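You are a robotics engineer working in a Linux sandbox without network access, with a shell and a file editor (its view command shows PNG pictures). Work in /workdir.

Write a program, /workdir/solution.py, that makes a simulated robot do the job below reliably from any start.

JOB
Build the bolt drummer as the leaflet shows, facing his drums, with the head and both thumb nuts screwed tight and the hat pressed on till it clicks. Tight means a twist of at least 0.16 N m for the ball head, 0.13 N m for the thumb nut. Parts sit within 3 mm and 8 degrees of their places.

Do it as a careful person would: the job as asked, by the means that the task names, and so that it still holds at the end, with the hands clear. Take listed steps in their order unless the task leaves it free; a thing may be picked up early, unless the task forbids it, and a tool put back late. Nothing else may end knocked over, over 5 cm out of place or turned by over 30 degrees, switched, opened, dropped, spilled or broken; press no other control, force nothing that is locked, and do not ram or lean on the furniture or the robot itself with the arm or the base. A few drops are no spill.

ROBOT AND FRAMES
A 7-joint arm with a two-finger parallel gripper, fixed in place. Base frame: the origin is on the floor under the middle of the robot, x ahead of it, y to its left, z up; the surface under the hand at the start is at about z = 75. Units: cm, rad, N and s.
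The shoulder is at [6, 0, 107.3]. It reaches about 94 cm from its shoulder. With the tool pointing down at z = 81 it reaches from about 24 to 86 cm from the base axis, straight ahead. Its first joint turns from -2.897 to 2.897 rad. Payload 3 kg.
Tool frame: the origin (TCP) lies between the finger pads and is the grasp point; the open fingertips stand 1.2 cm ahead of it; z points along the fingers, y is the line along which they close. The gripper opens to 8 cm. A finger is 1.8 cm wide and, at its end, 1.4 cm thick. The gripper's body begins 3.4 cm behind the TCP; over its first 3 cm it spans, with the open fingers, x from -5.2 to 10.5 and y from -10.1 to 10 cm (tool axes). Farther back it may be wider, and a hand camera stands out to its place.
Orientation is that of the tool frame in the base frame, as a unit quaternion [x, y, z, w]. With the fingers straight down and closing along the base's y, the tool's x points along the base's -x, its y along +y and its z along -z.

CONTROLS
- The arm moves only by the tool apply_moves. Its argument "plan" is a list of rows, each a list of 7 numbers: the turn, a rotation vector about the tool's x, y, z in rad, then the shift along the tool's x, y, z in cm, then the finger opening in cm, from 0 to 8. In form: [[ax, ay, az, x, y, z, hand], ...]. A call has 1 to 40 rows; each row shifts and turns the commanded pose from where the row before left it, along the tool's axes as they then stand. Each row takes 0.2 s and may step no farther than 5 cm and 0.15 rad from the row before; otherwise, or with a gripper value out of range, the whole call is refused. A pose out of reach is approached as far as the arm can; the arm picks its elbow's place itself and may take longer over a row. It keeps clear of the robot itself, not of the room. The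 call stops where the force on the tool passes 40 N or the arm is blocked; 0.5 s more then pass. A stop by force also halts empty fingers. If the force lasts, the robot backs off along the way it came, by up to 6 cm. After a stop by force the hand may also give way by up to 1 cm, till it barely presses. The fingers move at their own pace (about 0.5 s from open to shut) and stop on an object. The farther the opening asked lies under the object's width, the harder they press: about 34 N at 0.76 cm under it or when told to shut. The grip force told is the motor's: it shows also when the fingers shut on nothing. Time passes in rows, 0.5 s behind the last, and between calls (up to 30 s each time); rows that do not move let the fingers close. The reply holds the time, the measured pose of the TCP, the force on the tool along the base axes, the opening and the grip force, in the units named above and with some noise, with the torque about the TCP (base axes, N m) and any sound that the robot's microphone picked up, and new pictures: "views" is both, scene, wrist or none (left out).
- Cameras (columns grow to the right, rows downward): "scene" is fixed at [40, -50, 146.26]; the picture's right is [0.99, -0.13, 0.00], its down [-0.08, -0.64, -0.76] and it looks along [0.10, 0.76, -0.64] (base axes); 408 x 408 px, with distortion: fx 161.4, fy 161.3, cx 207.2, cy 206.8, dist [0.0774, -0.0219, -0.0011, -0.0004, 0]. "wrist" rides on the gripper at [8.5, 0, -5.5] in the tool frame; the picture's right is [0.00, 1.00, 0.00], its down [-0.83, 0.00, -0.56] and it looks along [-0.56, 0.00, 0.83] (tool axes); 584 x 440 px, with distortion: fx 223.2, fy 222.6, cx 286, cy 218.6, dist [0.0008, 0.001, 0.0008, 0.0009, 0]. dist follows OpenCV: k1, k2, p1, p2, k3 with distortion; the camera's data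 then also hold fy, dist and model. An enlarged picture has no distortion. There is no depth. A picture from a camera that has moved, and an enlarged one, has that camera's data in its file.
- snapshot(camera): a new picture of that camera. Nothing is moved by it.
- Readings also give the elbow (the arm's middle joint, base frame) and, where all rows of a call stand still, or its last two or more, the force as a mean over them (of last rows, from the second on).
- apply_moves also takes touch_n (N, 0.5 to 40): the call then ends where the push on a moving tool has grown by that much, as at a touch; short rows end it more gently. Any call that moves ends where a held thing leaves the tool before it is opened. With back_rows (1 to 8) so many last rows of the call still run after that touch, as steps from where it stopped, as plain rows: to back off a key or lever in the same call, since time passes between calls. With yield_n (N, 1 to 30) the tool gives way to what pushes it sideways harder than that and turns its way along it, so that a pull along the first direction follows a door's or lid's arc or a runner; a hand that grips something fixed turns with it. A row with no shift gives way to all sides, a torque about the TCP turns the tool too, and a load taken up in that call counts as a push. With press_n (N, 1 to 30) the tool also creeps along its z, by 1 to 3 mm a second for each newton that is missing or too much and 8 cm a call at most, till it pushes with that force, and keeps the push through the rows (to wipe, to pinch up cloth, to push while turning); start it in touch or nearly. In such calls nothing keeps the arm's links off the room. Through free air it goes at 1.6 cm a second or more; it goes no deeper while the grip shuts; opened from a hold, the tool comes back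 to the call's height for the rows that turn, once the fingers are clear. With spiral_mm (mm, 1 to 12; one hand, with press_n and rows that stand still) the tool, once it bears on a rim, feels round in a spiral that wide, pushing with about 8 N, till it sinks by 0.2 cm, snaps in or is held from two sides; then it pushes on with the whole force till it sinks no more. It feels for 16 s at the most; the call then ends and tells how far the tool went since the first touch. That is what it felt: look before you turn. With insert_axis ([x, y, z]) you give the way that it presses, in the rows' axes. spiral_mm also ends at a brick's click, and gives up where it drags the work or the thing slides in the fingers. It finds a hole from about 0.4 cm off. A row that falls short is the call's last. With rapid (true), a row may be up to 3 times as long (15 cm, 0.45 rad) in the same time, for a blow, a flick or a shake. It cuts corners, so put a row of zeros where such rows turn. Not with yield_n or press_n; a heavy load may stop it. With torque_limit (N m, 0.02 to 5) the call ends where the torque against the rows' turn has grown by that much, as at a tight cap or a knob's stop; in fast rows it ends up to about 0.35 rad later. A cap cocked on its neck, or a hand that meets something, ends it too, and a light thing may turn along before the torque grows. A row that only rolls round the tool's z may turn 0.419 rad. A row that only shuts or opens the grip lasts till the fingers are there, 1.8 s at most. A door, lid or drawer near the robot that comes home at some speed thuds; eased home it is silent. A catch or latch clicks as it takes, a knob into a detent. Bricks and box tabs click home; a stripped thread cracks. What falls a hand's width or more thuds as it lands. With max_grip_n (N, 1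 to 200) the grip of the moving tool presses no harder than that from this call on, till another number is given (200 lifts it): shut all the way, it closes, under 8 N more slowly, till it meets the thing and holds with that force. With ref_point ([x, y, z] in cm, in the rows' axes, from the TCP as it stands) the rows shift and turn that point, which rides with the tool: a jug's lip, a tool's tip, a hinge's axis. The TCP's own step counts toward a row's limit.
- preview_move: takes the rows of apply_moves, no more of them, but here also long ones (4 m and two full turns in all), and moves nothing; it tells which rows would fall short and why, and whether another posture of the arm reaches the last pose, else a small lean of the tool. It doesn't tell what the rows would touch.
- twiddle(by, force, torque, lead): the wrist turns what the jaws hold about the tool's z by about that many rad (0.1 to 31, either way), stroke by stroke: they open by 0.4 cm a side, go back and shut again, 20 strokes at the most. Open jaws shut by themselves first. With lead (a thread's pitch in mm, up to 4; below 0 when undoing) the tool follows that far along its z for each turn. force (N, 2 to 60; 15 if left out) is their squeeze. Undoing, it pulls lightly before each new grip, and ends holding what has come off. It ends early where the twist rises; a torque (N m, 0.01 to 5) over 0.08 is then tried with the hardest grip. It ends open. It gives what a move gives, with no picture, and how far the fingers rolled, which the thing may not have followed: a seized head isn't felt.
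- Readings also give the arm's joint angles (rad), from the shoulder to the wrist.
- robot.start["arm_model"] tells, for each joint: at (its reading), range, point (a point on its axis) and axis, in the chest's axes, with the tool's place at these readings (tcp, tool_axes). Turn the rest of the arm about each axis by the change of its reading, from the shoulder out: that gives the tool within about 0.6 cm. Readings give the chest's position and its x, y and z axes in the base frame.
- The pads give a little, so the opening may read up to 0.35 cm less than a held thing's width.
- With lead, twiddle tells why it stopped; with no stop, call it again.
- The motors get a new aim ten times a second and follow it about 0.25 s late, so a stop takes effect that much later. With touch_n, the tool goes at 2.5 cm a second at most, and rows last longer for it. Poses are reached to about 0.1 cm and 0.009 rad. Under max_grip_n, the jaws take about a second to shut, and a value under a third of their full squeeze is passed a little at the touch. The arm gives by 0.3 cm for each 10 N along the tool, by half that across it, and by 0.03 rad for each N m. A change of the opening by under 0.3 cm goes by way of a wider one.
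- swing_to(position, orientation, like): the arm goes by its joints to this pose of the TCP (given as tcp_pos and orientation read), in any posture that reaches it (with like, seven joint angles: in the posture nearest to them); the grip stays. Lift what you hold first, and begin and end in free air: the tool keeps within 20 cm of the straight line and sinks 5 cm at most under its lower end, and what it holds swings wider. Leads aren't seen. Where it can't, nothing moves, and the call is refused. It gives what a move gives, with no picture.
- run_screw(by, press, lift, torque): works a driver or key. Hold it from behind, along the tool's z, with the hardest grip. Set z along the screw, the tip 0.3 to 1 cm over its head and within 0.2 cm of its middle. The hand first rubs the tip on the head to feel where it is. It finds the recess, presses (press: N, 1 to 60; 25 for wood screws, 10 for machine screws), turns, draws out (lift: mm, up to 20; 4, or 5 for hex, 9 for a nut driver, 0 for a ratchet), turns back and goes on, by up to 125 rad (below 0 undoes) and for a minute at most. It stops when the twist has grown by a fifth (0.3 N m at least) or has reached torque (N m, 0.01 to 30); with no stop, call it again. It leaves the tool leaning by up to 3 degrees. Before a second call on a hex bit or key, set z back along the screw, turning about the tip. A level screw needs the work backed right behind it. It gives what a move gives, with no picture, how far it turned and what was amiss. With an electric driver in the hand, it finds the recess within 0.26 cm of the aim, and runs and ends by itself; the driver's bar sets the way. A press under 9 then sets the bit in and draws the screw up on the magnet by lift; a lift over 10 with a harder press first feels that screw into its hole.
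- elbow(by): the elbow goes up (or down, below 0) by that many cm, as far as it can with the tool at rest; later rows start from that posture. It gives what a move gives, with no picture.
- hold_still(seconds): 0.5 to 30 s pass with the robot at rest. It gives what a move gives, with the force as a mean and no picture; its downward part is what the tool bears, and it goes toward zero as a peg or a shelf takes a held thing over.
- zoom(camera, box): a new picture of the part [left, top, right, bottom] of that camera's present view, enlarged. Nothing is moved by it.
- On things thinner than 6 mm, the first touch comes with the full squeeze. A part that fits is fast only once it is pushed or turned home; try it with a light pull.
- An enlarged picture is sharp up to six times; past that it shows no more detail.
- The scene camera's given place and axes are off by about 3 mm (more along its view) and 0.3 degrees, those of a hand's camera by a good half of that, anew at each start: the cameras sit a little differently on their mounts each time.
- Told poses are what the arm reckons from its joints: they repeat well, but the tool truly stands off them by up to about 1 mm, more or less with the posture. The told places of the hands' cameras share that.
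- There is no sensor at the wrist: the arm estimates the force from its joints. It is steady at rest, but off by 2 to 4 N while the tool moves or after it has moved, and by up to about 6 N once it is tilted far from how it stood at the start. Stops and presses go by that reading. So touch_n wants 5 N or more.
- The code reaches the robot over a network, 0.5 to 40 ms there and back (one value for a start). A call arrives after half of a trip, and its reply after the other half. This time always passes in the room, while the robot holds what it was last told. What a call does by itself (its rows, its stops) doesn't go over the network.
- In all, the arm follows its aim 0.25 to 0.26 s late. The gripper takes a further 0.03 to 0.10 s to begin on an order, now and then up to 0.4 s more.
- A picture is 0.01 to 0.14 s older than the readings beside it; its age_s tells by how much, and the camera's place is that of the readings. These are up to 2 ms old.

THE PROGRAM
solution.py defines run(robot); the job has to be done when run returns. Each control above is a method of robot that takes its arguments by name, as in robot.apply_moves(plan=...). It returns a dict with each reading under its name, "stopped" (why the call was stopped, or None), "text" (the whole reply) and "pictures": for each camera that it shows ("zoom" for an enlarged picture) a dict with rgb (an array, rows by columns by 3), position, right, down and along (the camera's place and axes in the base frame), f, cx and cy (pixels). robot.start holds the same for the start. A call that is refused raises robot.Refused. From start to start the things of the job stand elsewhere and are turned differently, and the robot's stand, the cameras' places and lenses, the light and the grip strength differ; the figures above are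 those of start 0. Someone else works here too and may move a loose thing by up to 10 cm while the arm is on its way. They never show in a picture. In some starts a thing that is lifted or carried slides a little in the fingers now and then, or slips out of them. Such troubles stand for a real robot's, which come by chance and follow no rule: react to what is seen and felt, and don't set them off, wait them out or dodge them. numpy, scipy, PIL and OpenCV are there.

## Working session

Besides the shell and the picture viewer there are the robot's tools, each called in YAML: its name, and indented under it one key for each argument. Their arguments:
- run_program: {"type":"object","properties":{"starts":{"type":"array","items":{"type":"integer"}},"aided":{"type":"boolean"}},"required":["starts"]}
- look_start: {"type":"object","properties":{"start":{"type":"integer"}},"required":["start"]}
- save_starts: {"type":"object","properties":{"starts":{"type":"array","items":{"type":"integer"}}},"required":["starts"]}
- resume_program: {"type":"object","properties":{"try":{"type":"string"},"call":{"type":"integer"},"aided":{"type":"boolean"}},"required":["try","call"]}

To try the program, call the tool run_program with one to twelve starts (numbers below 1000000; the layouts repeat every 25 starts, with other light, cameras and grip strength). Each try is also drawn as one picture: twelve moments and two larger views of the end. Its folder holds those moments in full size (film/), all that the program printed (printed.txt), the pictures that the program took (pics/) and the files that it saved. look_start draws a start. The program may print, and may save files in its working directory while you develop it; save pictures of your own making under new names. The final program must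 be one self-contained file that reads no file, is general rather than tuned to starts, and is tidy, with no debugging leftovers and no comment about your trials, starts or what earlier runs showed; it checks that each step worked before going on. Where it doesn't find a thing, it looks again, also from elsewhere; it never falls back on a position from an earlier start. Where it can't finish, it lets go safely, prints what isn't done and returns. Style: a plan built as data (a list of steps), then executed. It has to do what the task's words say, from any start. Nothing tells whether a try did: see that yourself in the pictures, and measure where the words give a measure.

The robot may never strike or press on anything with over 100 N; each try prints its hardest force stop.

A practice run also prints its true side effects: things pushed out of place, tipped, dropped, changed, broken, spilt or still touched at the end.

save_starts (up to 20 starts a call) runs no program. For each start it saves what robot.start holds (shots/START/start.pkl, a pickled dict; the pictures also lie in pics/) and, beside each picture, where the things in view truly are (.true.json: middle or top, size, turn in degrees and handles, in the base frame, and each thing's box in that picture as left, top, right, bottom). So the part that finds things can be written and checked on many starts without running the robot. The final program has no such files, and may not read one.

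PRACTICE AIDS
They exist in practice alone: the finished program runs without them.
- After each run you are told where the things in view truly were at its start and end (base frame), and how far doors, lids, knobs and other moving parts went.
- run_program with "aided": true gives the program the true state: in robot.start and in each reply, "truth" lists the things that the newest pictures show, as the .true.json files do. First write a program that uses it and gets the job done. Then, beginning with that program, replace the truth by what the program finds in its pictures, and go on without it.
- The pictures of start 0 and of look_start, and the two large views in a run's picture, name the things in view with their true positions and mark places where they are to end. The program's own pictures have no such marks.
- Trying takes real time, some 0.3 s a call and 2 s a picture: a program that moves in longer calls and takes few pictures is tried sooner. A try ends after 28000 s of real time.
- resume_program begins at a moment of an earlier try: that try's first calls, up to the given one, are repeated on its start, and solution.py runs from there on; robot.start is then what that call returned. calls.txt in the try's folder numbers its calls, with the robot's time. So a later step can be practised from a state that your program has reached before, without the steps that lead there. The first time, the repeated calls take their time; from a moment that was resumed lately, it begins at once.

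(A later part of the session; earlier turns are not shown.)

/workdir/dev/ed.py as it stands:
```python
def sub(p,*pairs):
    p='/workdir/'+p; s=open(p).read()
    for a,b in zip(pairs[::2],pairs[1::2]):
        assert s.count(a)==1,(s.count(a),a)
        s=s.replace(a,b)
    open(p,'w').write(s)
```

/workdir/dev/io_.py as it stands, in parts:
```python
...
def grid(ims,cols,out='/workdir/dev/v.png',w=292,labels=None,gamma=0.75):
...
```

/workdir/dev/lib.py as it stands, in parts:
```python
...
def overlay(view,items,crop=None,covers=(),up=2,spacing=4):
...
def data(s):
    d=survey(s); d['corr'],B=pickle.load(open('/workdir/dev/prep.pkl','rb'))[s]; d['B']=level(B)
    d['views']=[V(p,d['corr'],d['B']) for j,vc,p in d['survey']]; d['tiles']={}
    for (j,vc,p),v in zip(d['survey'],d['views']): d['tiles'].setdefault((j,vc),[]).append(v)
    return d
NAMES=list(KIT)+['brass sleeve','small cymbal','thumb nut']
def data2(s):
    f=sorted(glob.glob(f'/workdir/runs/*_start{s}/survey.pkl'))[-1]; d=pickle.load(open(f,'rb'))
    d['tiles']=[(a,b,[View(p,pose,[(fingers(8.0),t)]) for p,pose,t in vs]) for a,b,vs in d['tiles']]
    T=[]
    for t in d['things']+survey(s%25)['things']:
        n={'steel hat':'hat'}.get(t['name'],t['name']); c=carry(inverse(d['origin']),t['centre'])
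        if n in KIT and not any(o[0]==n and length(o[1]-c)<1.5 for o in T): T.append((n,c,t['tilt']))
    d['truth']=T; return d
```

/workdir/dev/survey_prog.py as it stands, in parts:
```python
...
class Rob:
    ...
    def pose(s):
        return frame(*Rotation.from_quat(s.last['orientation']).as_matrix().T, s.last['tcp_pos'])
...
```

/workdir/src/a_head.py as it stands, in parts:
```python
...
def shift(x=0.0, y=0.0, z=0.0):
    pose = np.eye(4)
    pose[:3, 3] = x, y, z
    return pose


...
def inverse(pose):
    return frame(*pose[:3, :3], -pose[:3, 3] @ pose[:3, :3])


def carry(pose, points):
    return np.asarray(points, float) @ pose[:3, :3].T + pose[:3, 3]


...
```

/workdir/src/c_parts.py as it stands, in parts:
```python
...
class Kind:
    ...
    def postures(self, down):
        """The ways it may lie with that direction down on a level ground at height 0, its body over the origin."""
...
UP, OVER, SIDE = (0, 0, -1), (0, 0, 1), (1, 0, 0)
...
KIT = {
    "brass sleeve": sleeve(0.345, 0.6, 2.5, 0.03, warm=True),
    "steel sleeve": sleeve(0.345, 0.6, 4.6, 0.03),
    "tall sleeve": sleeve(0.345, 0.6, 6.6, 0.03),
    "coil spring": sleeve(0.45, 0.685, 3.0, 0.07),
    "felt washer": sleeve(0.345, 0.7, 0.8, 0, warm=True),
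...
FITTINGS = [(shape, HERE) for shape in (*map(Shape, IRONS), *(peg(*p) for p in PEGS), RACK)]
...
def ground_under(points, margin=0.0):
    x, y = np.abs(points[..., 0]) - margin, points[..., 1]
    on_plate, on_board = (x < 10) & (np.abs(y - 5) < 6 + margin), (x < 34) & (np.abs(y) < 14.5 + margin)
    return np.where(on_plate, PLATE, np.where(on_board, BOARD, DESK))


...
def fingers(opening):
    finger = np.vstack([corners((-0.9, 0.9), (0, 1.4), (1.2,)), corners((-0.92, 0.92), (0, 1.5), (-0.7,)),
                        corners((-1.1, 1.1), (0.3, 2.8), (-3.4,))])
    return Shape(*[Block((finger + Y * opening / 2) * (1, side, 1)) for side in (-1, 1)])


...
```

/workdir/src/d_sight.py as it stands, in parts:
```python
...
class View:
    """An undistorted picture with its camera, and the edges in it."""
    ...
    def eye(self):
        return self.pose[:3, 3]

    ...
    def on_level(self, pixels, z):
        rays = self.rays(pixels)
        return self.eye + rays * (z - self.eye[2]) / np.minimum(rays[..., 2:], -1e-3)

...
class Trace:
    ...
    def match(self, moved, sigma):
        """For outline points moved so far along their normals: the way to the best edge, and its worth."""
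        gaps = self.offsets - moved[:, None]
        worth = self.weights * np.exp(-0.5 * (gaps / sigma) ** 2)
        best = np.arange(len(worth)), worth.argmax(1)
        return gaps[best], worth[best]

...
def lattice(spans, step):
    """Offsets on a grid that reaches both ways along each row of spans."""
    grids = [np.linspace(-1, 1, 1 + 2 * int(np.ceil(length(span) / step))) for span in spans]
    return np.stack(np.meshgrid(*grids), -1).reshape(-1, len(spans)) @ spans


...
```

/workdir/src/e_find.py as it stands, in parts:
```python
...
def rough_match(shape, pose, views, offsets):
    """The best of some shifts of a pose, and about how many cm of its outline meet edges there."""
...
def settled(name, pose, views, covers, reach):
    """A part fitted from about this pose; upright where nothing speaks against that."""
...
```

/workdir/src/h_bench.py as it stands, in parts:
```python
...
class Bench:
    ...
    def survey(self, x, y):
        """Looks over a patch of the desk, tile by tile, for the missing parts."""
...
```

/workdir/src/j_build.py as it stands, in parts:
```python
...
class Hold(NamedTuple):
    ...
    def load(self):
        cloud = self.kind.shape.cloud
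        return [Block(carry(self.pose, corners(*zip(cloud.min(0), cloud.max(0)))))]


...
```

```bash
cd /workdir && cat > dev/tw.py <<'EOF'
import sys,re,glob
for f in glob.glob(f'/workdir/runs/{sys.argv[1]}*/log.txt'):
    prev=None; out=[]; on=False
    for l in open(f):
        if '# sector' in l: on=True; out.append('\n'+l.strip()+' '); prev=None
        elif '#' in l:
            if on and 'GAUGE' in l: out.append(' | '+l.strip()[:28]); on=False
        elif on:
            m=re.match(r'(\d+) apply (\d+) .*w ([\d.]+) .* f \[(.*)\] tz (\S+)',l)
            if m:
                n,w,tz=int(m[2]),float(m[3]),float(m[5])
                if n==2 and prev and prev[1]<w-.3: out.append(f'{round(100*(prev[2]-tz))} ')
                prev=(n,w,tz)
    print(f,''.join(out))
EOF
python3 dev/tw.py 029; sed -n '/sector 2.25/,$p' runs/029_start1/log.txt | cut -c1-150 | head -50
```

```text
/workdir/runs/029_start1/log.txt 
# sector 2.95 8 -3 1 1 1 6 0 -1 3 0 1 0 -2 1 -1 0 6 11 31 20 24 25  | # GAUGE ball head -0.02 [-0.
# sector 1.5 -2 14 1 18 7 5 2 16 16 -1 0 18  | # GAUGE thumb nut -0.03 [  1
# sector 2.25 3 -6 -9 9 10 5 21 5 6 -7 1 5  | # GAUGE thumb nut 0.04 [ 0.2
# sector 2.25 16 10 11 6 8 -6 7 13 1 -8 18 0  | # GAUGE thumb nut -0.03 [1.1
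# sector 2.25 4 3 2 5 4 10 -3 -10 -4 9 8 9  | # GAUGE thumb nut -0.06 [1.2
# sector 2.25 1 9 6 13 7 9 -4 1 7 6 15 15  | # GAUGE thumb nut -0.09 [1.1
# sector 2.25 10 5 9 -2 21 0 15 3 12  | # GAUGE thumb nut -0.07 [0.4
   # sector 2.25
694 apply 34 t 1195.6 [ 8.17  6.63 87.82] w 2.4 q [ 0.3  0.4  0.1  2.1 -0.1  0.7 -2.7] f [-0. -1. -2.] tz -0.02 
695 apply 2 max_grip_n=200 t 1196.5 [ 8.17  6.63 87.81] w 2.4 q [ 0.3  0.4  0.1  2.1 -0.1  0.7 -2.7] f [-1. -1. -2.] tz -0.03 
696 apply 11 touch_n=7 t 1199.2 [ 8.2   6.64 84.87] w 2.4 q [ 0.3  0.5  0.1  2.1 -0.1  0.6 -2.7] f [0. 2. 0.] tz 0.03 
697 apply 2 t 1200.1 [ 8.18  6.64 84.77] w 2.4 q [ 0.3  0.5  0.1  2.1 -0.1  0.6 -2.7] f [-0.  0. -0.] tz 0.0 
698 apply 19 t 1204.8 [ 8.17  6.64 84.8 ] w 2.42 q [ 0.3  0.5  0.1  2.1 -0.1  0.6 -2.7] f [-1. -1. -2.] tz 0.0 
699 apply 19 t 1209.5 [ 8.14  6.6  84.79] w 2.4 q [ 0.3  0.5  0.1  2.1 -0.1  0.6 -2.7] f [ 1. -0. -2.] tz -0.19 
700 apply 19 t 1214.1 [ 8.19  6.6  84.78] w 2.4 q [ 0.3  0.5  0.1  2.1 -0.1  0.6 -2.7] f [-0. -2. -0.] tz 0.19 
701 apply 19 t 1218.8 [ 8.13  6.65 84.79] w 2.38 q [ 0.3  0.5  0.1  2.1 -0.1  0.6 -2.7] f [-1. -0. -3.] tz -0.02 
702 apply 19 t 1223.7 [ 8.14  6.63 84.8 ] w 2.38 q [ 0.3  0.5  0.1  2.1 -0.1  0.6 -2.7] f [-0. -1. -1.] tz -0.08 
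703 apply 19 t 1228.4 [ 8.18  6.7  84.75] w 2.38 q [ 0.3  0.5  0.1  2.1 -0.1  0.6 -2.7] f [-0. -1. -1.] tz -0.05 
704 apply 19 t 1233.1 [ 8.22  6.67 84.78] w 2.38 q [ 0.3  0.5  0.1  2.1 -0.1  0.6 -2.7] f [0. 1. 1.] tz 0.1 
705 apply 19 t 1237.8 [ 8.17  6.66 84.82] w 2.38 q [ 0.3  0.5  0.1  2.1 -0.1  0.6 -2.7] f [ 0. -1. -1.] tz 0.02 
706 apply 19 t 1242.5 [ 8.15  6.7  84.8 ] w 2.4 q [ 0.3  0.5  0.1  2.1 -0.1  0.6 -2.7] f [ 0. -2. -3.] tz -0.15 
707 apply 19 t 1247.2 [ 8.19  6.66 84.8 ] w 2.42 q [ 0.3  0.5  0.1  2.1 -0.1  0.6 -2.7] f [ 1. -2. -2.] tz -0.15 
708 apply 19 t 1251.9 [ 8.17  6.68 84.8 ] w 2.42 q [ 0.3  0.5  0.1  2.1 -0.1  0.6 -2.7] f [-0. -0.  1.] tz -0.06 
709 apply 19 t 1256.6 [ 8.14  6.66 84.71] w 2.4 q [ 0.3  0.5  0.1  2.1 -0.1  0.6 -2.7] f [-0.  0. -2.] tz -0.13 
710 apply 19 t 1261.3 [ 8.2   6.66 84.82] w 2.42 q [ 0.3  0.5  0.1  2.1 -0.1  0.6 -2.7] f [ 1. -1. -0.] tz -0.24 
711 apply 19 t 1266.0 [ 8.18  6.71 84.8 ] w 2.38 q [ 0.3  0.5  0.1  2.1 -0.1  0.6 -2.7] f [ 1.  0. -2.] tz -0.04 
712 apply 19 t 1270.7 [ 8.15  6.66 84.72] w 2.38 q [ 0.3  0.5  0.1  2.1 -0.1  0.6 -2.7] f [-1.  1. -0.] tz -0.12 
713 apply 19 t 1275.4 [ 8.15  6.65 84.81] w 2.38 q [ 0.3  0.5  0.1  2.1 -0.1  0.6 -2.7] f [ 0. -1. -1.] tz 0.15 
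714 apply 6 t 1277.3 [ 8.15  6.65 84.8 ] w 1.68 q [ 0.5  0.5 -0.1  2.1  0.1  0.6 -1.8] f [-0. -0.  2.] tz 0.15 
715 apply 2 t 1278.5 [ 8.12  6.64 84.69] w 2.38 q [ 0.5  0.5 -0.1  2.1  0.1  0.6 -1.8] f [ 1.  1. -1.] tz 0.12 
716 apply 11 t 1281.5 [ 8.2   6.65 84.77] w 1.68 q [ 0.5  0.5 -0.1  2.1  0.   0.6 -1.8] f [-2. -2.  2.] tz 0.0 
717 apply 2 t 1282.7 [ 8.18  6.63 84.68] w 2.38 q [ 0.5  0.5 -0.1  2.1  0.   0.6 -1.8] f [0. 1. 0.] tz 0.06 
718 apply 11 t 1285.8 [ 8.13  6.64 84.77] w 1.68 q [ 0.5  0.5 -0.1  2.1  0.1  0.6 -1.8] f [ 1. -0.  2.] tz -0.11 
719 apply 2 t 1287.0 [ 8.14  6.64 84.68] w 2.38 q [ 0.5  0.5 -0.1  2.1  0.1  0.6 -1.8] f [ 1. -0. -1.] tz -0.02 
720 apply 11 t 1290.1 [ 8.2   6.64 84.75] w 1.69 q [ 0.5  0.5 -0.1  2.1  0.1  0.6 -1.8] f [ 2. -3. -1.] tz -0.05 
721 apply 2 t 1291.2 [ 8.2   6.64 84.75] w 2.4 q [ 0.5  0.5 -0.1  2.1  0.1  0.6 -1.8] f [ 1. -3. -1.] tz -0.14 
722 apply 11 t 1294.3 [ 8.19  6.62 84.73] w 1.68 q [ 0.5  0.5 -0.1  2.1  0.   0.6 -1.8] f [-1. -0. -1.] tz 0.08 
723 apply 2 t 1295.4 [ 8.19  6.63 84.74] w 2.38 q [ 0.5  0.5 -0.1  2.1  0.   0.6 -1.8] f [ 1.  0. -1.] tz -0.02 
724 apply 11 t 1299.1 [ 8.22  6.62 84.75] w 1.68 q [ 0.5  0.5 -0.1  2.1  0.   0.6 -1.8] f [ 2.  1. -1.] tz 0.07 
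725 apply 2 t 1300.2 [ 8.22  6.62 84.75] w 2.38 q [ 0.5  0.5 -0.1  2.1  0.   0.6 -1.8] f [ 0. -0. -2.] tz 0.02 
726 apply 11 t 1303.3 [ 8.17  6.64 84.74] w 1.68 q [ 0.5  0.5 -0.1  2.1  0.   0.6 -1.8] f [-0.  1. -0.] tz 0.32 
727 apply 2 t 1304.4 [ 8.17  6.64 84.73] w 2.38 q [ 0.5  0.5 -0.1  2.1  0.   0.6 -1.8] f [-1. -0.  0.] tz 0.11 
728 apply 11 t 1307.5 [ 8.19  6.64 84.73] w 1.68 q [ 0.5  0.5 -0.1  2.1  0.1  0.6 -1.8] f [ 1. -1. -1.] tz 0.15 
729 apply 2 t 1308.6 [ 8.19  6.64 84.73] w 2.38 q [ 0.5  0.5 -0.1  2.1  0.1  0.6 -1.8] f [ 0. -1. -1.] tz 0.1 
730 apply 11 t 1311.7 [ 8.22  6.64 84.73] w 1.68 q [ 0.5  0.5 -0.1  2.1  0.   0.6 -1.8] f [-2. -2. -0.] tz 0.21 
731 apply 2 t 1312.8 [ 8.22  6.64 84.73] w 2.38 q [ 0.5  0.5 -0.1  2.1  0.   0.6 -1.8] f [-1. -1. -2.] tz 0.15 
732 apply 11 t 1316.1 [ 8.19  6.64 84.74] w 1.68 q [ 0.5  0.5 -0.1  2.1  0.   0.6 -1.8] f [ 2.  0. -2.] tz -0.08 
733 apply 2 t 1317.2 [ 8.19  6.64 84.74] w 2.38 q [ 0.5  0.5 -0.1  2.1  0.   0.6 -1.8] f [ 2. -0. -2.] tz -0.01 
734 apply 11 t 1320.3 [ 8.19  6.64 84.74] w 1.68 q [ 0.5  0.5 -0.1  2.1  0.1  0.6 -1.8] f [ 1. -1. -2.] tz -0.07 
735 apply 2 t 1321.4 [ 8.19  6.63 84.74] w 2.38 q [ 0.5  0.5 -0.1  2.1  0.1  0.6 -1.8] f [ 0. -0. -2.] tz -0.08 
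736 apply 11 t 1324.7 [ 8.18  6.64 84.75] w 1.68 q [ 0.5  0.5 -0.1  2.1  0.1  0.6 -1.8] f [-1.  0. -1.] tz 0.02 
737 apply 2 t 1325.8 [ 8.18  6.64 84.75] w 2.38 q [ 0.5  0.5 -0.1  2.1  0.1  0.6 -1.8] f [-2.  1. -0.] tz -0.03 
738 apply 4 t 1327.2 [ 8.17  6.64 86.23] w 2.38 q [ 0.5  0.4 -0.1  2.1  0.   0.6 -1.8] f [ 0. -1. -3.] tz -0.05 
   # RECOVER Setback('it is not yet tight')
739 apply 3 t 1328.3 [ 8.15  6.66 89.22] w 2.38 q [ 0.5  0.4 -0.1  2.1  0.   0.7 -1.8] f [-1. -0. -3.] tz -0.05 
740 apply 2 t 1329.2 [ 8.15  6.64 90.22] w 2.38 q [ 0.5  0.3 -0.1  2.1  0.   0.7 -1.8] f [ 1. -2.  0.] tz 0.01 
741 zoom
```

```bash
cd /workdir
export OMP_NUM_THREADS=1 OPENBLAS_NUM_THREADS=1; cat dev/io_.py; python3 - <<'EOF'
exec(open('/workdir/dev/lib.py').read())
d=data(6)
for k,vs in d['tiles'].items():
    print(k,[(v.eye.round(0),v.on_level(np.array([[0,0],v.size*1.0]),76)[:,:2].round(0).tolist()) for v in vs])
print(d['start'].keys(), d['start']['chest position'], d['things'][0])
EOF
```

```text
import json,cv2,glob,numpy as np,sys
sys.path.insert(0,'/workdir/dev')
def load(f):
    if not f.endswith('.png'):
        run,i=f.split(':'); f=[g for g in sorted(glob.glob(f'/workdir/runs/{run}*/pics/{int(i):03d}_*.png'))][-1]
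    p=json.load(open(f[:-4]+'.json')); p['rgb']=cv2.imread(f)[:,:,::-1].copy(); p['file']=f
    return p
import pickle
def survey(s):
    f=[g for g in glob.glob(f'/workdir/runs/01[012]_start{s}/survey.pkl')][0]
    return pickle.load(open(f,'rb'))
def grid(ims,cols,out='/workdir/dev/v.png',w=292,labels=None,gamma=0.75):
    o=[]
    for i,im in enumerate(ims):
        im=cv2.resize(np.ascontiguousarray(im[:,:,::-1]),(w,int(w*ims[0].shape[0]/ims[0].shape[1])),interpolation=cv2.INTER_AREA)
        im=(255*(im/255.)**gamma).astype(np.uint8)
        if labels: cv2.putText(im,str(labels[i]),(3,13),0,0.45,(0,255,255),1)
        o.append(im)
    while len(o)%cols: o.append(np.zeros_like(o[0]))
    cv2.imwrite(out,np.vstack([np.hstack(o[i:i+cols]) for i in range(0,len(o),cols)]))
(0, -17) [(array([-47., -17., 107.]), [[-24.0, -21.0], [-50.0, 0.0]]), (array([-26., -17., 107.]), [[-24.0, -21.0], [-61.0, -0.0]])]
(1, -17) [(array([-26., -17., 107.]), [[-4.0, -21.0], [-30.0, -0.0]]), (array([ -6., -17., 107.]), [[-4.0, -21.0], [-40.0, -0.0]])]
(2, -17) [(array([ -6., -17., 107.]), [[17.0, -21.0], [-9.0, -0.0]]), (array([ 14., -17., 107.]), [[17.0, -21.0], [-19.0, -0.0]])]
(3, -17) [(array([ 14., -17., 107.]), [[37.0, -21.0], [11.0, -0.0]]), (array([ 35., -17., 107.]), [[37.0, -21.0], [1.0, -0.0]])]
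(3, -3) [(array([ 34.,  -5., 107.]), [[36.0, -0.0], [5.0, 21.0]]), (array([ 14.,  -3., 107.]), [[36.0, -0.0], [13.0, 21.0]])]
(2, -3) [(array([ 14.,  -3., 107.]), [[15.0, -0.0], [-16.0, 21.0]]), (array([ -6.,  -3., 107.]), [[15.0, -0.0], [-7.0, 21.0]])]
(1, -3) [(array([ -6.,  -3., 107.]), [[-5.0, -0.0], [-37.0, 21.0]]), (array([-26.,  -3., 107.]), [[-5.0, -0.0], [-28.0, 21.0]])]
(0, -3) [(array([-26.,  -3., 107.]), [[-26.0, -0.0], [-57.0, 21.0]]), (array([-41., -11., 107.]), [[-26.0, -1.0], [-50.0, 22.0]])]Traceback (most recent call last):
  File "<stdin>", line 5, in <module>
KeyError: 'chest position'
```

```bash
cd /workdir && cat > /tmp/e3.py <<'EOF'
import sys; sys.path.insert(0,'/workdir/dev')
from ed import sub
sub('dev/lib.py',"""def data2(s):
    f=sorted(glob.glob(f'/workdir/runs/*_start{s}/survey.pkl'))[-1]; d=pickle.load(open(f,'rb'))
    d['tiles']=[(a,b,[View(p,pose,[(fingers(8.0),t)]) for p,pose,t in vs]) for a,b,vs in d['tiles']]
""","""def data2(s):
    f=sorted(glob.glob(f'/workdir/runs/*_start{s}/survey.pkl'))[-1]; d=pickle.load(open(f,'rb'))
    if 'tiles' in d: d['tiles']=[(a,b,[View(p,pose,[(fingers(8.0),t)]) for p,pose,t in vs]) for a,b,vs in d['tiles']]
    else:
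        d=data(s); d['origin']=d['B']; d['shoulder']=carry(inverse(d['B']),[6,0,107.3])
        d['tiles']=[((-45.5+20.2*j,-25.3+20.2*j),(-21.7,0) if vc<-10 else (0,21.5),vs) for (j,vc),vs in d['tiles'].items()]
""")
EOF
python3 /tmp/e3.py; export OMP_NUM_THREADS=1 OPENBLAS_NUM_THREADS=1
(timeout 570 python3 dev/tfind.py 1 6 8 9 10 11 12 14 2 > /tmp/f1.txt 2>&1 &) ; timeout 570 python3 dev/tfind.py 15 17 19 20 21 22 23 24 > /tmp/f2.txt 2>&1; sleep 45; cat /tmp/f1.txt /tmp/f2.txt | grep -v '^ok' 
```

```text
== start 1 time 41.3 spots 24 parts 20 truth 18
BAD thumb nut       [ 23.5 -13.5  76.2] tilt 0/0 sup 0.63 proof 17.2 None
BAD thumb nut       [-17.3 -17.5  75.6] tilt 0/0 sup 0.61 proof 15.7 None
== start 6 time 47.3 spots 31 parts 20 truth 18
BAD thumb nut       [ 5.1 -3.5 76.1] tilt 0/0 sup 0.57 proof 15.1 ('hat', 0.11)
BAD thumb nut       [-37.7  -4.4  75.6] tilt 0/0 sup 0.56 proof 14.6 ('hat', 0.12)
== start 8 time 40.4 spots 28 parts 18 truth 16
BAD hat             [  5.9 -17.9  75.6] tilt 0/0 sup 0.75 proof 32.8 ('wide washer', 0.51)
BAD copper drum     [-22.2 -16.9  75.7] tilt 7/0 sup 0.62 proof 18.8 ('six-sided drum', 0.46)
BAD six-sided drum  [ 20.3 -17.9  76. ] tilt 4/0 sup 0.40 proof 10.8 ('copper drum', 2.23)
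BAD thumb nut       [-32.3  -5.   76.1] tilt 7/0 sup 0.57 proof 14.7 ('hat', 0.19)
BAD thumb nut       [ 3.  -3.7 76.1] tilt 0/0 sup 0.55 proof 14.4 ('hat', 0.09)
MISS brass sleeve [-18.2 -16.4  75.4] 90
MISS copper drum [ 20.2 -17.9  75.6] 0
MISS six-sided drum [-22.4 -16.9  75.6] 0
== start 9 time 41.1 spots 29 parts 20 truth 16
BAD hat             [  9.6 -13.5  76.1] tilt 0/0 sup 0.69 proof 27.4 ('wide washer', 0.48)
BAD thumb nut       [-15.6  -2.4  76.1] tilt 0/0 sup 0.56 proof 14.5 ('hat', 0.17)
BAD thumb nut       [-24.4  -2.5  76.2] tilt 0/0 sup 0.50 proof 12.4 ('hat', 0.13)
BAD ball head       [-15.    7.4  77. ] tilt 0/0 sup 0.51 proof 11.5 ('hat', 0.19)
== start 10 time 45.9 spots 38 parts 20 truth 19
BAD thumb nut       [-19.1 -17.7  75.6] tilt 8/0 sup 0.54 proof 12.6 None
== start 11 time 36.2 spots 30 parts 20 truth 18
BAD thumb nut       [ -9.9 -14.2  76.2] tilt 8/0 sup 0.60 proof 15.1 ('hat', 0.07)
BAD thumb nut       [  5.8 -19.5  75.6] tilt 0/0 sup 0.53 proof 12.8 None
== start 12 time 46.9 spots 38 parts 20 truth 17
BAD hat             [ 0.9 -8.3 76.1] tilt 0/0 sup 0.71 proof 30.5 ('wide washer', 0.62)
BAD thumb nut       [ -5.5 -18.3  75.6] tilt 0/0 sup 0.63 proof 15.5 ('hat', 0.02)
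BAD thumb nut       [-24.9   4.4  76.2] tilt 3/0 sup 0.55 proof 10.6 ('hat', 0.07)
== start 14 time 36.4 spots 27 parts 20 truth 17
BAD hat             [-13.7   4.5  76.2] tilt 4/0 sup 0.52 proof 18.8 ('wide washer', 0.38)
BAD thumb nut       [26.5 -6.5 76.1] tilt 0/0 sup 0.48 proof 11.7 ('ball head', 0.02)
BAD thumb nut       [10.1 -5.  76.1] tilt 0/0 sup 0.46 proof 10.8 ('hat', 0.17)
== start 2 time 38.8 spots 27 parts 20 truth 18
BAD thumb nut       [-19.9 -17.2  75.5] tilt 0/0 sup 0.55 proof 14.3 None
BAD thumb nut       [ 13.1 -17.7  75.6] tilt 0/0 sup 0.55 proof 13.8 None
== start 15 time 48.7 spots 34 parts 20 truth 17
BAD hat             [ 10.6 -11.8  76.1] tilt 0/0 sup 0.56 proof 21.1 ('wide washer', 0.51)
BAD thumb nut       [ 27.4 -16.8  75.5] tilt 13/0 sup 0.54 proof 12.3 None
BAD thumb nut       [-32.7  -3.8  76.2] tilt 0/0 sup 0.46 proof 10.8 ('hat', 0.22)
== start 17 time 36.5 spots 27 parts 20 truth 18
BAD thumb nut       [ 10.5 -13.7  76.1] tilt 6/0 sup 0.50 proof 10.7 None
BAD thumb nut       [10.6 -5.3 76. ] tilt 0/0 sup 0.47 proof 10.8 ('hat', 0.12)
== start 19 time 50.0 spots 35 parts 20 truth 18
BAD hat             [  3.4 -17.5  75.6] tilt 0/0 sup 0.71 proof 30.4 ('wide washer', 0.54)
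BAD thumb nut       [ 26.7 -14.2  76.1] tilt 0/0 sup 0.60 proof 15.5 ('hat', 0.08)
== start 20 time 51.6 spots 39 parts 19 truth 20
MISS ball bearing [ 14.9 -16.6  76.9] 0
== start 21 time 37.9 spots 31 parts 20 truth 17
BAD hat             [25.4  0.1 76.2] tilt 0/0 sup 0.74 proof 9.6 ('wide washer', 0.81)
BAD thumb nut       [ -4.  -17.3  75.5] tilt 0/0 sup 0.54 proof 12.9 None
BAD thumb nut       [-33.6  -8.   76.2] tilt 0/0 sup 0.49 proof 12.0 ('hat', 0.05)
== start 22 time 36.4 spots 24 parts 20 truth 17
BAD hat             [15.   3.  76.1] tilt 0/0 sup 0.63 proof 24.1 ('wide washer', 0.58)
BAD thumb nut       [ 17.1 -11.6  76.1] tilt 0/0 sup 0.57 proof 14.0 ('hat', 0.05)
BAD thumb nut       [24.   5.8 76.2] tilt 0/0 sup 0.52 proof 12.8 None
== start 23 time 37.5 spots 28 parts 20 truth 18
BAD thumb nut       [19.6  2.9 76.1] tilt 0/0 sup 0.57 proof 14.3 ('hat', 0.06)
BAD thumb nut       [ 12.9 -10.8  76.1] tilt 0/0 sup 0.54 proof 13.9 ('hat', 0.1)
== start 24 time 36.1 spots 24 parts 19 truth 18
BAD thumb nut       [25.5 -3.9 76.2] tilt 0/0 sup 0.55 proof 14.2 ('hat', 0.13)
BAD thumb nut       [-21.1 -10.2  76.2] tilt 0/0 sup 0.50 proof 12.5 ('hat', 0.05)
MISS ball head [-9.9 18.9 76.4] 0
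```

```bash
cd /workdir && cat dev/tone.py; export OMP_NUM_THREADS=1 OPENBLAS_NUM_THREADS=1; timeout 500 python3 dev/tone.py 8:six-sided_drum 8:brass_sleeve 20:ball_bearing 24:ball_head
```

```text
exec(open('/workdir/dev/lib.py').read())
ims=[]
for arg in sys.argv[1:]:
    s,name=arg.split(':'); d=data2(int(s)); name=name.replace('_',' ')
    n,c,tilt=[t for t in d['truth'] if t[0]==name][0]
    for a,b,vs in d['tiles']:
        if a[0]-.5<c[0]<a[1]+.5 and b[0]-.5<c[1]<b[1]+.5:
            W=[v.without([(BASE,HERE),*FITTINGS[len(IRONS):]]) for v in vs]
            sp=[p for p in busy_spots(W,a,b) if length((p-c)[:2])<2.5]; print(arg,c.round(1),'scale',round(vs[0].scale(c),1),'grain',vs[0].grain,'spots',np.round(sp,1).tolist())
            gs=guesses_about(sp[0] if sp else c,W,[name]) if 'cymbal' not in name else guesses_on(np.array([*min(PEGS,key=lambda p:length(p[:2]-c[:2]))[:2],77.0]),vs,[name])
            for g in gs[:1]:
                p=settled(name,g[1],vs,FITTINGS,.4); cl=carry(p.pose,p.kind.shape.cloud)
                print('  rough',round(g[2],1),p.middle.round(1),p.pose[:3,2].round(2),round(p.support,2),round(p.proof,1),'warm',round(warmth(p,vs),2),'h',(cl[:,2]-ground_under(cl)).min().round(2),'depth',round(depth_in(p.body,FITTINGS),2))
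            for v in vs:
                u=v.project(c); ims.append(cv2.getRectSubPix(v.rgb,(130,130),(float(u[0]),float(u[1]))))
            break
grid(ims,6,w=200)
8:six-sided_drum [-22.4 -16.9  75.6] scale 20.8 grain 0.09225021 spots [[-21.3, -18.0, 75.6], [-22.3, -15.4, 75.6], [-21.6, -15.7, 75.6]]Traceback (most recent call last):
  File "/workdir/dev/tone.py", line 13, in <module>
    print('  rough',round(g[2],1),p.middle.round(1),p.pose[:3,2].round(2),round(p.support,2),round(p.proof,1),'warm',round(warmth(p,vs),2),'h',(cl[:,2]-ground_under(cl)).min().round(2),'depth',round(depth_in(p.body,FITTINGS),2))
                                                                                                                           ~~~~~~^^^^^^
  File "/workdir/src/e_find.py", line 46, in warmth
    if view.shows(points).any():
       ~~~~~~~~~~^^^^^^^^
  File "/workdir/src/d_sight.py", line 44, in shows
    pixels = self.project(points)
  File "/workdir/src/d_sight.py", line 23, in project
    p = (points - self.eye) @ self.pose[:3, :3]
         ~~~~~~~^~~~~~~~~~
TypeError: unsupported operand type(s) for -: 'Part' and 'float'
```

```bash
cd /workdir && sed -i "s/'warm',round(warmth(p,vs),2),/'warm',round(warmth(cl,vs),2),/; s/for g in gs\[:1\]:/for g in gs:/" dev/tone.py; export OMP_NUM_THREADS=1 OPENBLAS_NUM_THREADS=1; timeout 500 python3 dev/tone.py 8:six-sided_drum 8:copper_drum 8:brass_sleeve 20:ball_bearing 24:ball_head
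```

```text
8:six-sided_drum [-22.4 -16.9  75.6] scale 20.8 grain 0.09225021 spots [[-21.3, -18.0, 75.6], [-22.3, -15.4, 75.6], [-21.6, -15.7, 75.6]]
  rough 32.3 [-22.2 -16.9  75.7] [-0.12  0.06  0.99] 0.48 11.4 warm 0.03 h -0.16 depth 0.0
  rough 21.6 [-22.2 -16.9  75.9] [ 0. -0. -1.] 0.25 2.3 warm 0.03 h -0.02 depth 0.0
8:copper_drum [ 20.2 -17.9  75.6] scale 21.3 grain 0.08144897 spots [[20.3, -16.7, 75.6], [19.8, -19.2, 75.6], [18.8, -18.4, 76.3]]
  rough 36.3 [ 20.3 -17.9  76. ] [-0.14 -0.02  0.99] 0.5 13.7 warm 0.07 h 0.04 depth 0.0
  rough 28.5 [ 20.2 -17.9  75.8] [-0.  0.  1.] 0.63 15.3 warm 0.08 h 0.04 depth 0.0
8:brass_sleeve [-18.2 -16.4  75.4] scale 20.5 grain 0.09225021 spots [[-18.0, -17.2, 75.6], [-19.3, -17.0, 79.5]]
  rough 6.1 [-18.  -16.4  75.5] [-0.44  0.9  -0.  ] 0.17 -0.6 warm 0.49 h -0.12 depth 0.0
20:ball_bearing [ 14.9 -16.6  76.9] scale 21.2 grain 0.08266537 spots [[15.2, -17.0, 77.0]]
  rough 5.0 [ 15.7 -16.6  77. ] [ 0.  1. -0.] 0.52 0.4 warm 0.04 h 0.01 depth 0.0
24:ball_head [-9.9 18.9 76.4] scale 18.9 grain 0.07929063 spots [[-9.8, 18.8, 76.3]]
  rough 12.3 [-9.8 18.7 76.3] [ 0.22  0.7  -0.68] 0.21 0.9 warm 0.06 h -0.03 depth 0.0
  rough 12.1 [-9.8 18.9 76.3] [0. 0. 1.] 0.48 8.3 warm 0.06 h -0.02 depth 0.0
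```

View /workdir/dev/v.png

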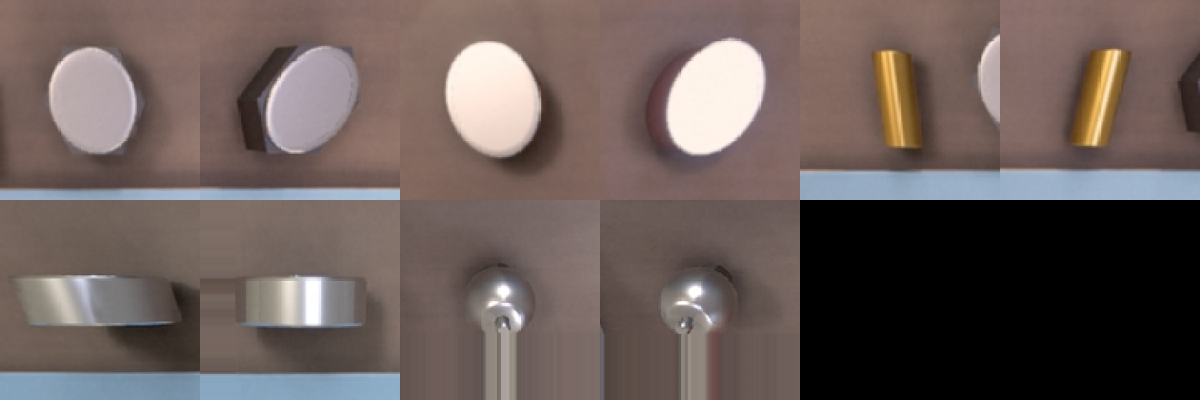

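```bash
cd /workdir && export OMP_NUM_THREADS=1 OPENBLAS_NUM_THREADS=1; cat > /tmp/t1.py <<'EOF'
exec(open('/workdir/dev/lib.py').read())
ims=[]
for s in (8,4,5,16):
    d=data2(s); name='brass sleeve'; n,c,tilt=[t for t in d['truth'] if t[0]==name and t[2]>45][0]; k=KIT[name]
    a,b,vs=[t for t in d['tiles'] if t[0][0]<c[0]<t[0][1] and t[1][0]<c[1]<t[1][1]][0]
    res=[]
    for po in k.postures(SIDE):
        r=rough_match(k.shape,shift(*c[:2],ground_under(c))@po,vs,lattice(np.diag([1.,1,0])[:2],.25)); p=settled(name,r[0],vs,FITTINGS,.4)
        res.append((r[1],p)); 
    print(s,c.round(1),[(round(r,1),round(np.degrees(np.arctan2(p.pose[1,2],p.pose[0,2]))),round(p.support,2),round(p.proof,1)) for r,p in res])
    p=max(res,key=lambda r:r[1].proof)[1]; print(p.middle)
    ims+=[cv2.resize(overlay(v,[p.body],crop=1.6,up=4),(300,300)) for v in vs]
grid(ims,4,w=300)
EOF
python3 /tmp/t1.py
```

```text
8 [-18.2 -16.4  75.4] [(np.float64(0.4), -4, 0.25, 0.2), (np.float64(0.0), 22, 0.17, -1.0), (np.float64(1.3), 42, 0.08, -3.3), (np.float64(7.1), 59, 0.23, 0.0), (np.float64(6.0), 88, 0.36, 4.7), (np.float64(6.0), 91, 0.31, 3.9), (np.float64(5.7), 118, 0.19, 0.0), (np.float64(1.1), 139, 0.07, -3.4), (np.float64(0.0), 161, 0.09, -3.6)]
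[-18.144 -15.744  75.555]
4 [ 11.8 -16.3  75.6] [(np.float64(4.6), 2, 0.2, 0.9), (np.float64(3.1), 16, 0.25, 0.7), (np.float64(0.0), 40, 0.08, -3.7), (np.float64(6.0), 62, 0.23, 0.0), (np.float64(8.5), 90, 0.62, 14.8), (np.float64(10.2), 94, 0.54, 11.3), (np.float64(2.9), 116, 0.14, -1.6), (np.float64(0.0), 140, 0.09, -3.4), (np.float64(0.6), 161, 0.16, -1.7)]
[ 11.772 -16.429  75.625]
5 [-19.2 -16.1  75.5] [(np.float64(3.8), -1, 0.33, 3.4), (np.float64(0.0), 18, 0.12, -1.7), (np.float64(0.0), 40, 0.07, -3.2), (np.float64(3.9), 58, 0.14, -1.5), (np.float64(7.3), 82, 0.32, 3.4), (np.float64(7.1), 101, 0.3, 3.0), (np.float64(4.2), 118, 0.14, -1.2), (np.float64(0.3), 138, 0.07, -3.5), (np.float64(1.2), 161, 0.14, -1.7)]
[-17.992 -15.209  75.505]
16 [ 20.4 -16.5  75.6] [(np.float64(1.4), -6, 0.14, -1.2), (np.float64(1.4), 17, 0.16, -1.0), (np.float64(0.8), 41, 0.1, -2.9), (np.float64(4.8), 57, 0.18, 0.0), (np.float64(13.5), 87, 0.47, 8.8), (np.float64(12.6), 93, 0.45, 7.4), (np.float64(6.9), 122, 0.12, -3.1), (np.float64(0.0), 141, 0.07, -4.0), (np.float64(3.6), 161, 0.17, -1.0)]
[ 20.456 -16.547  75.622]
```

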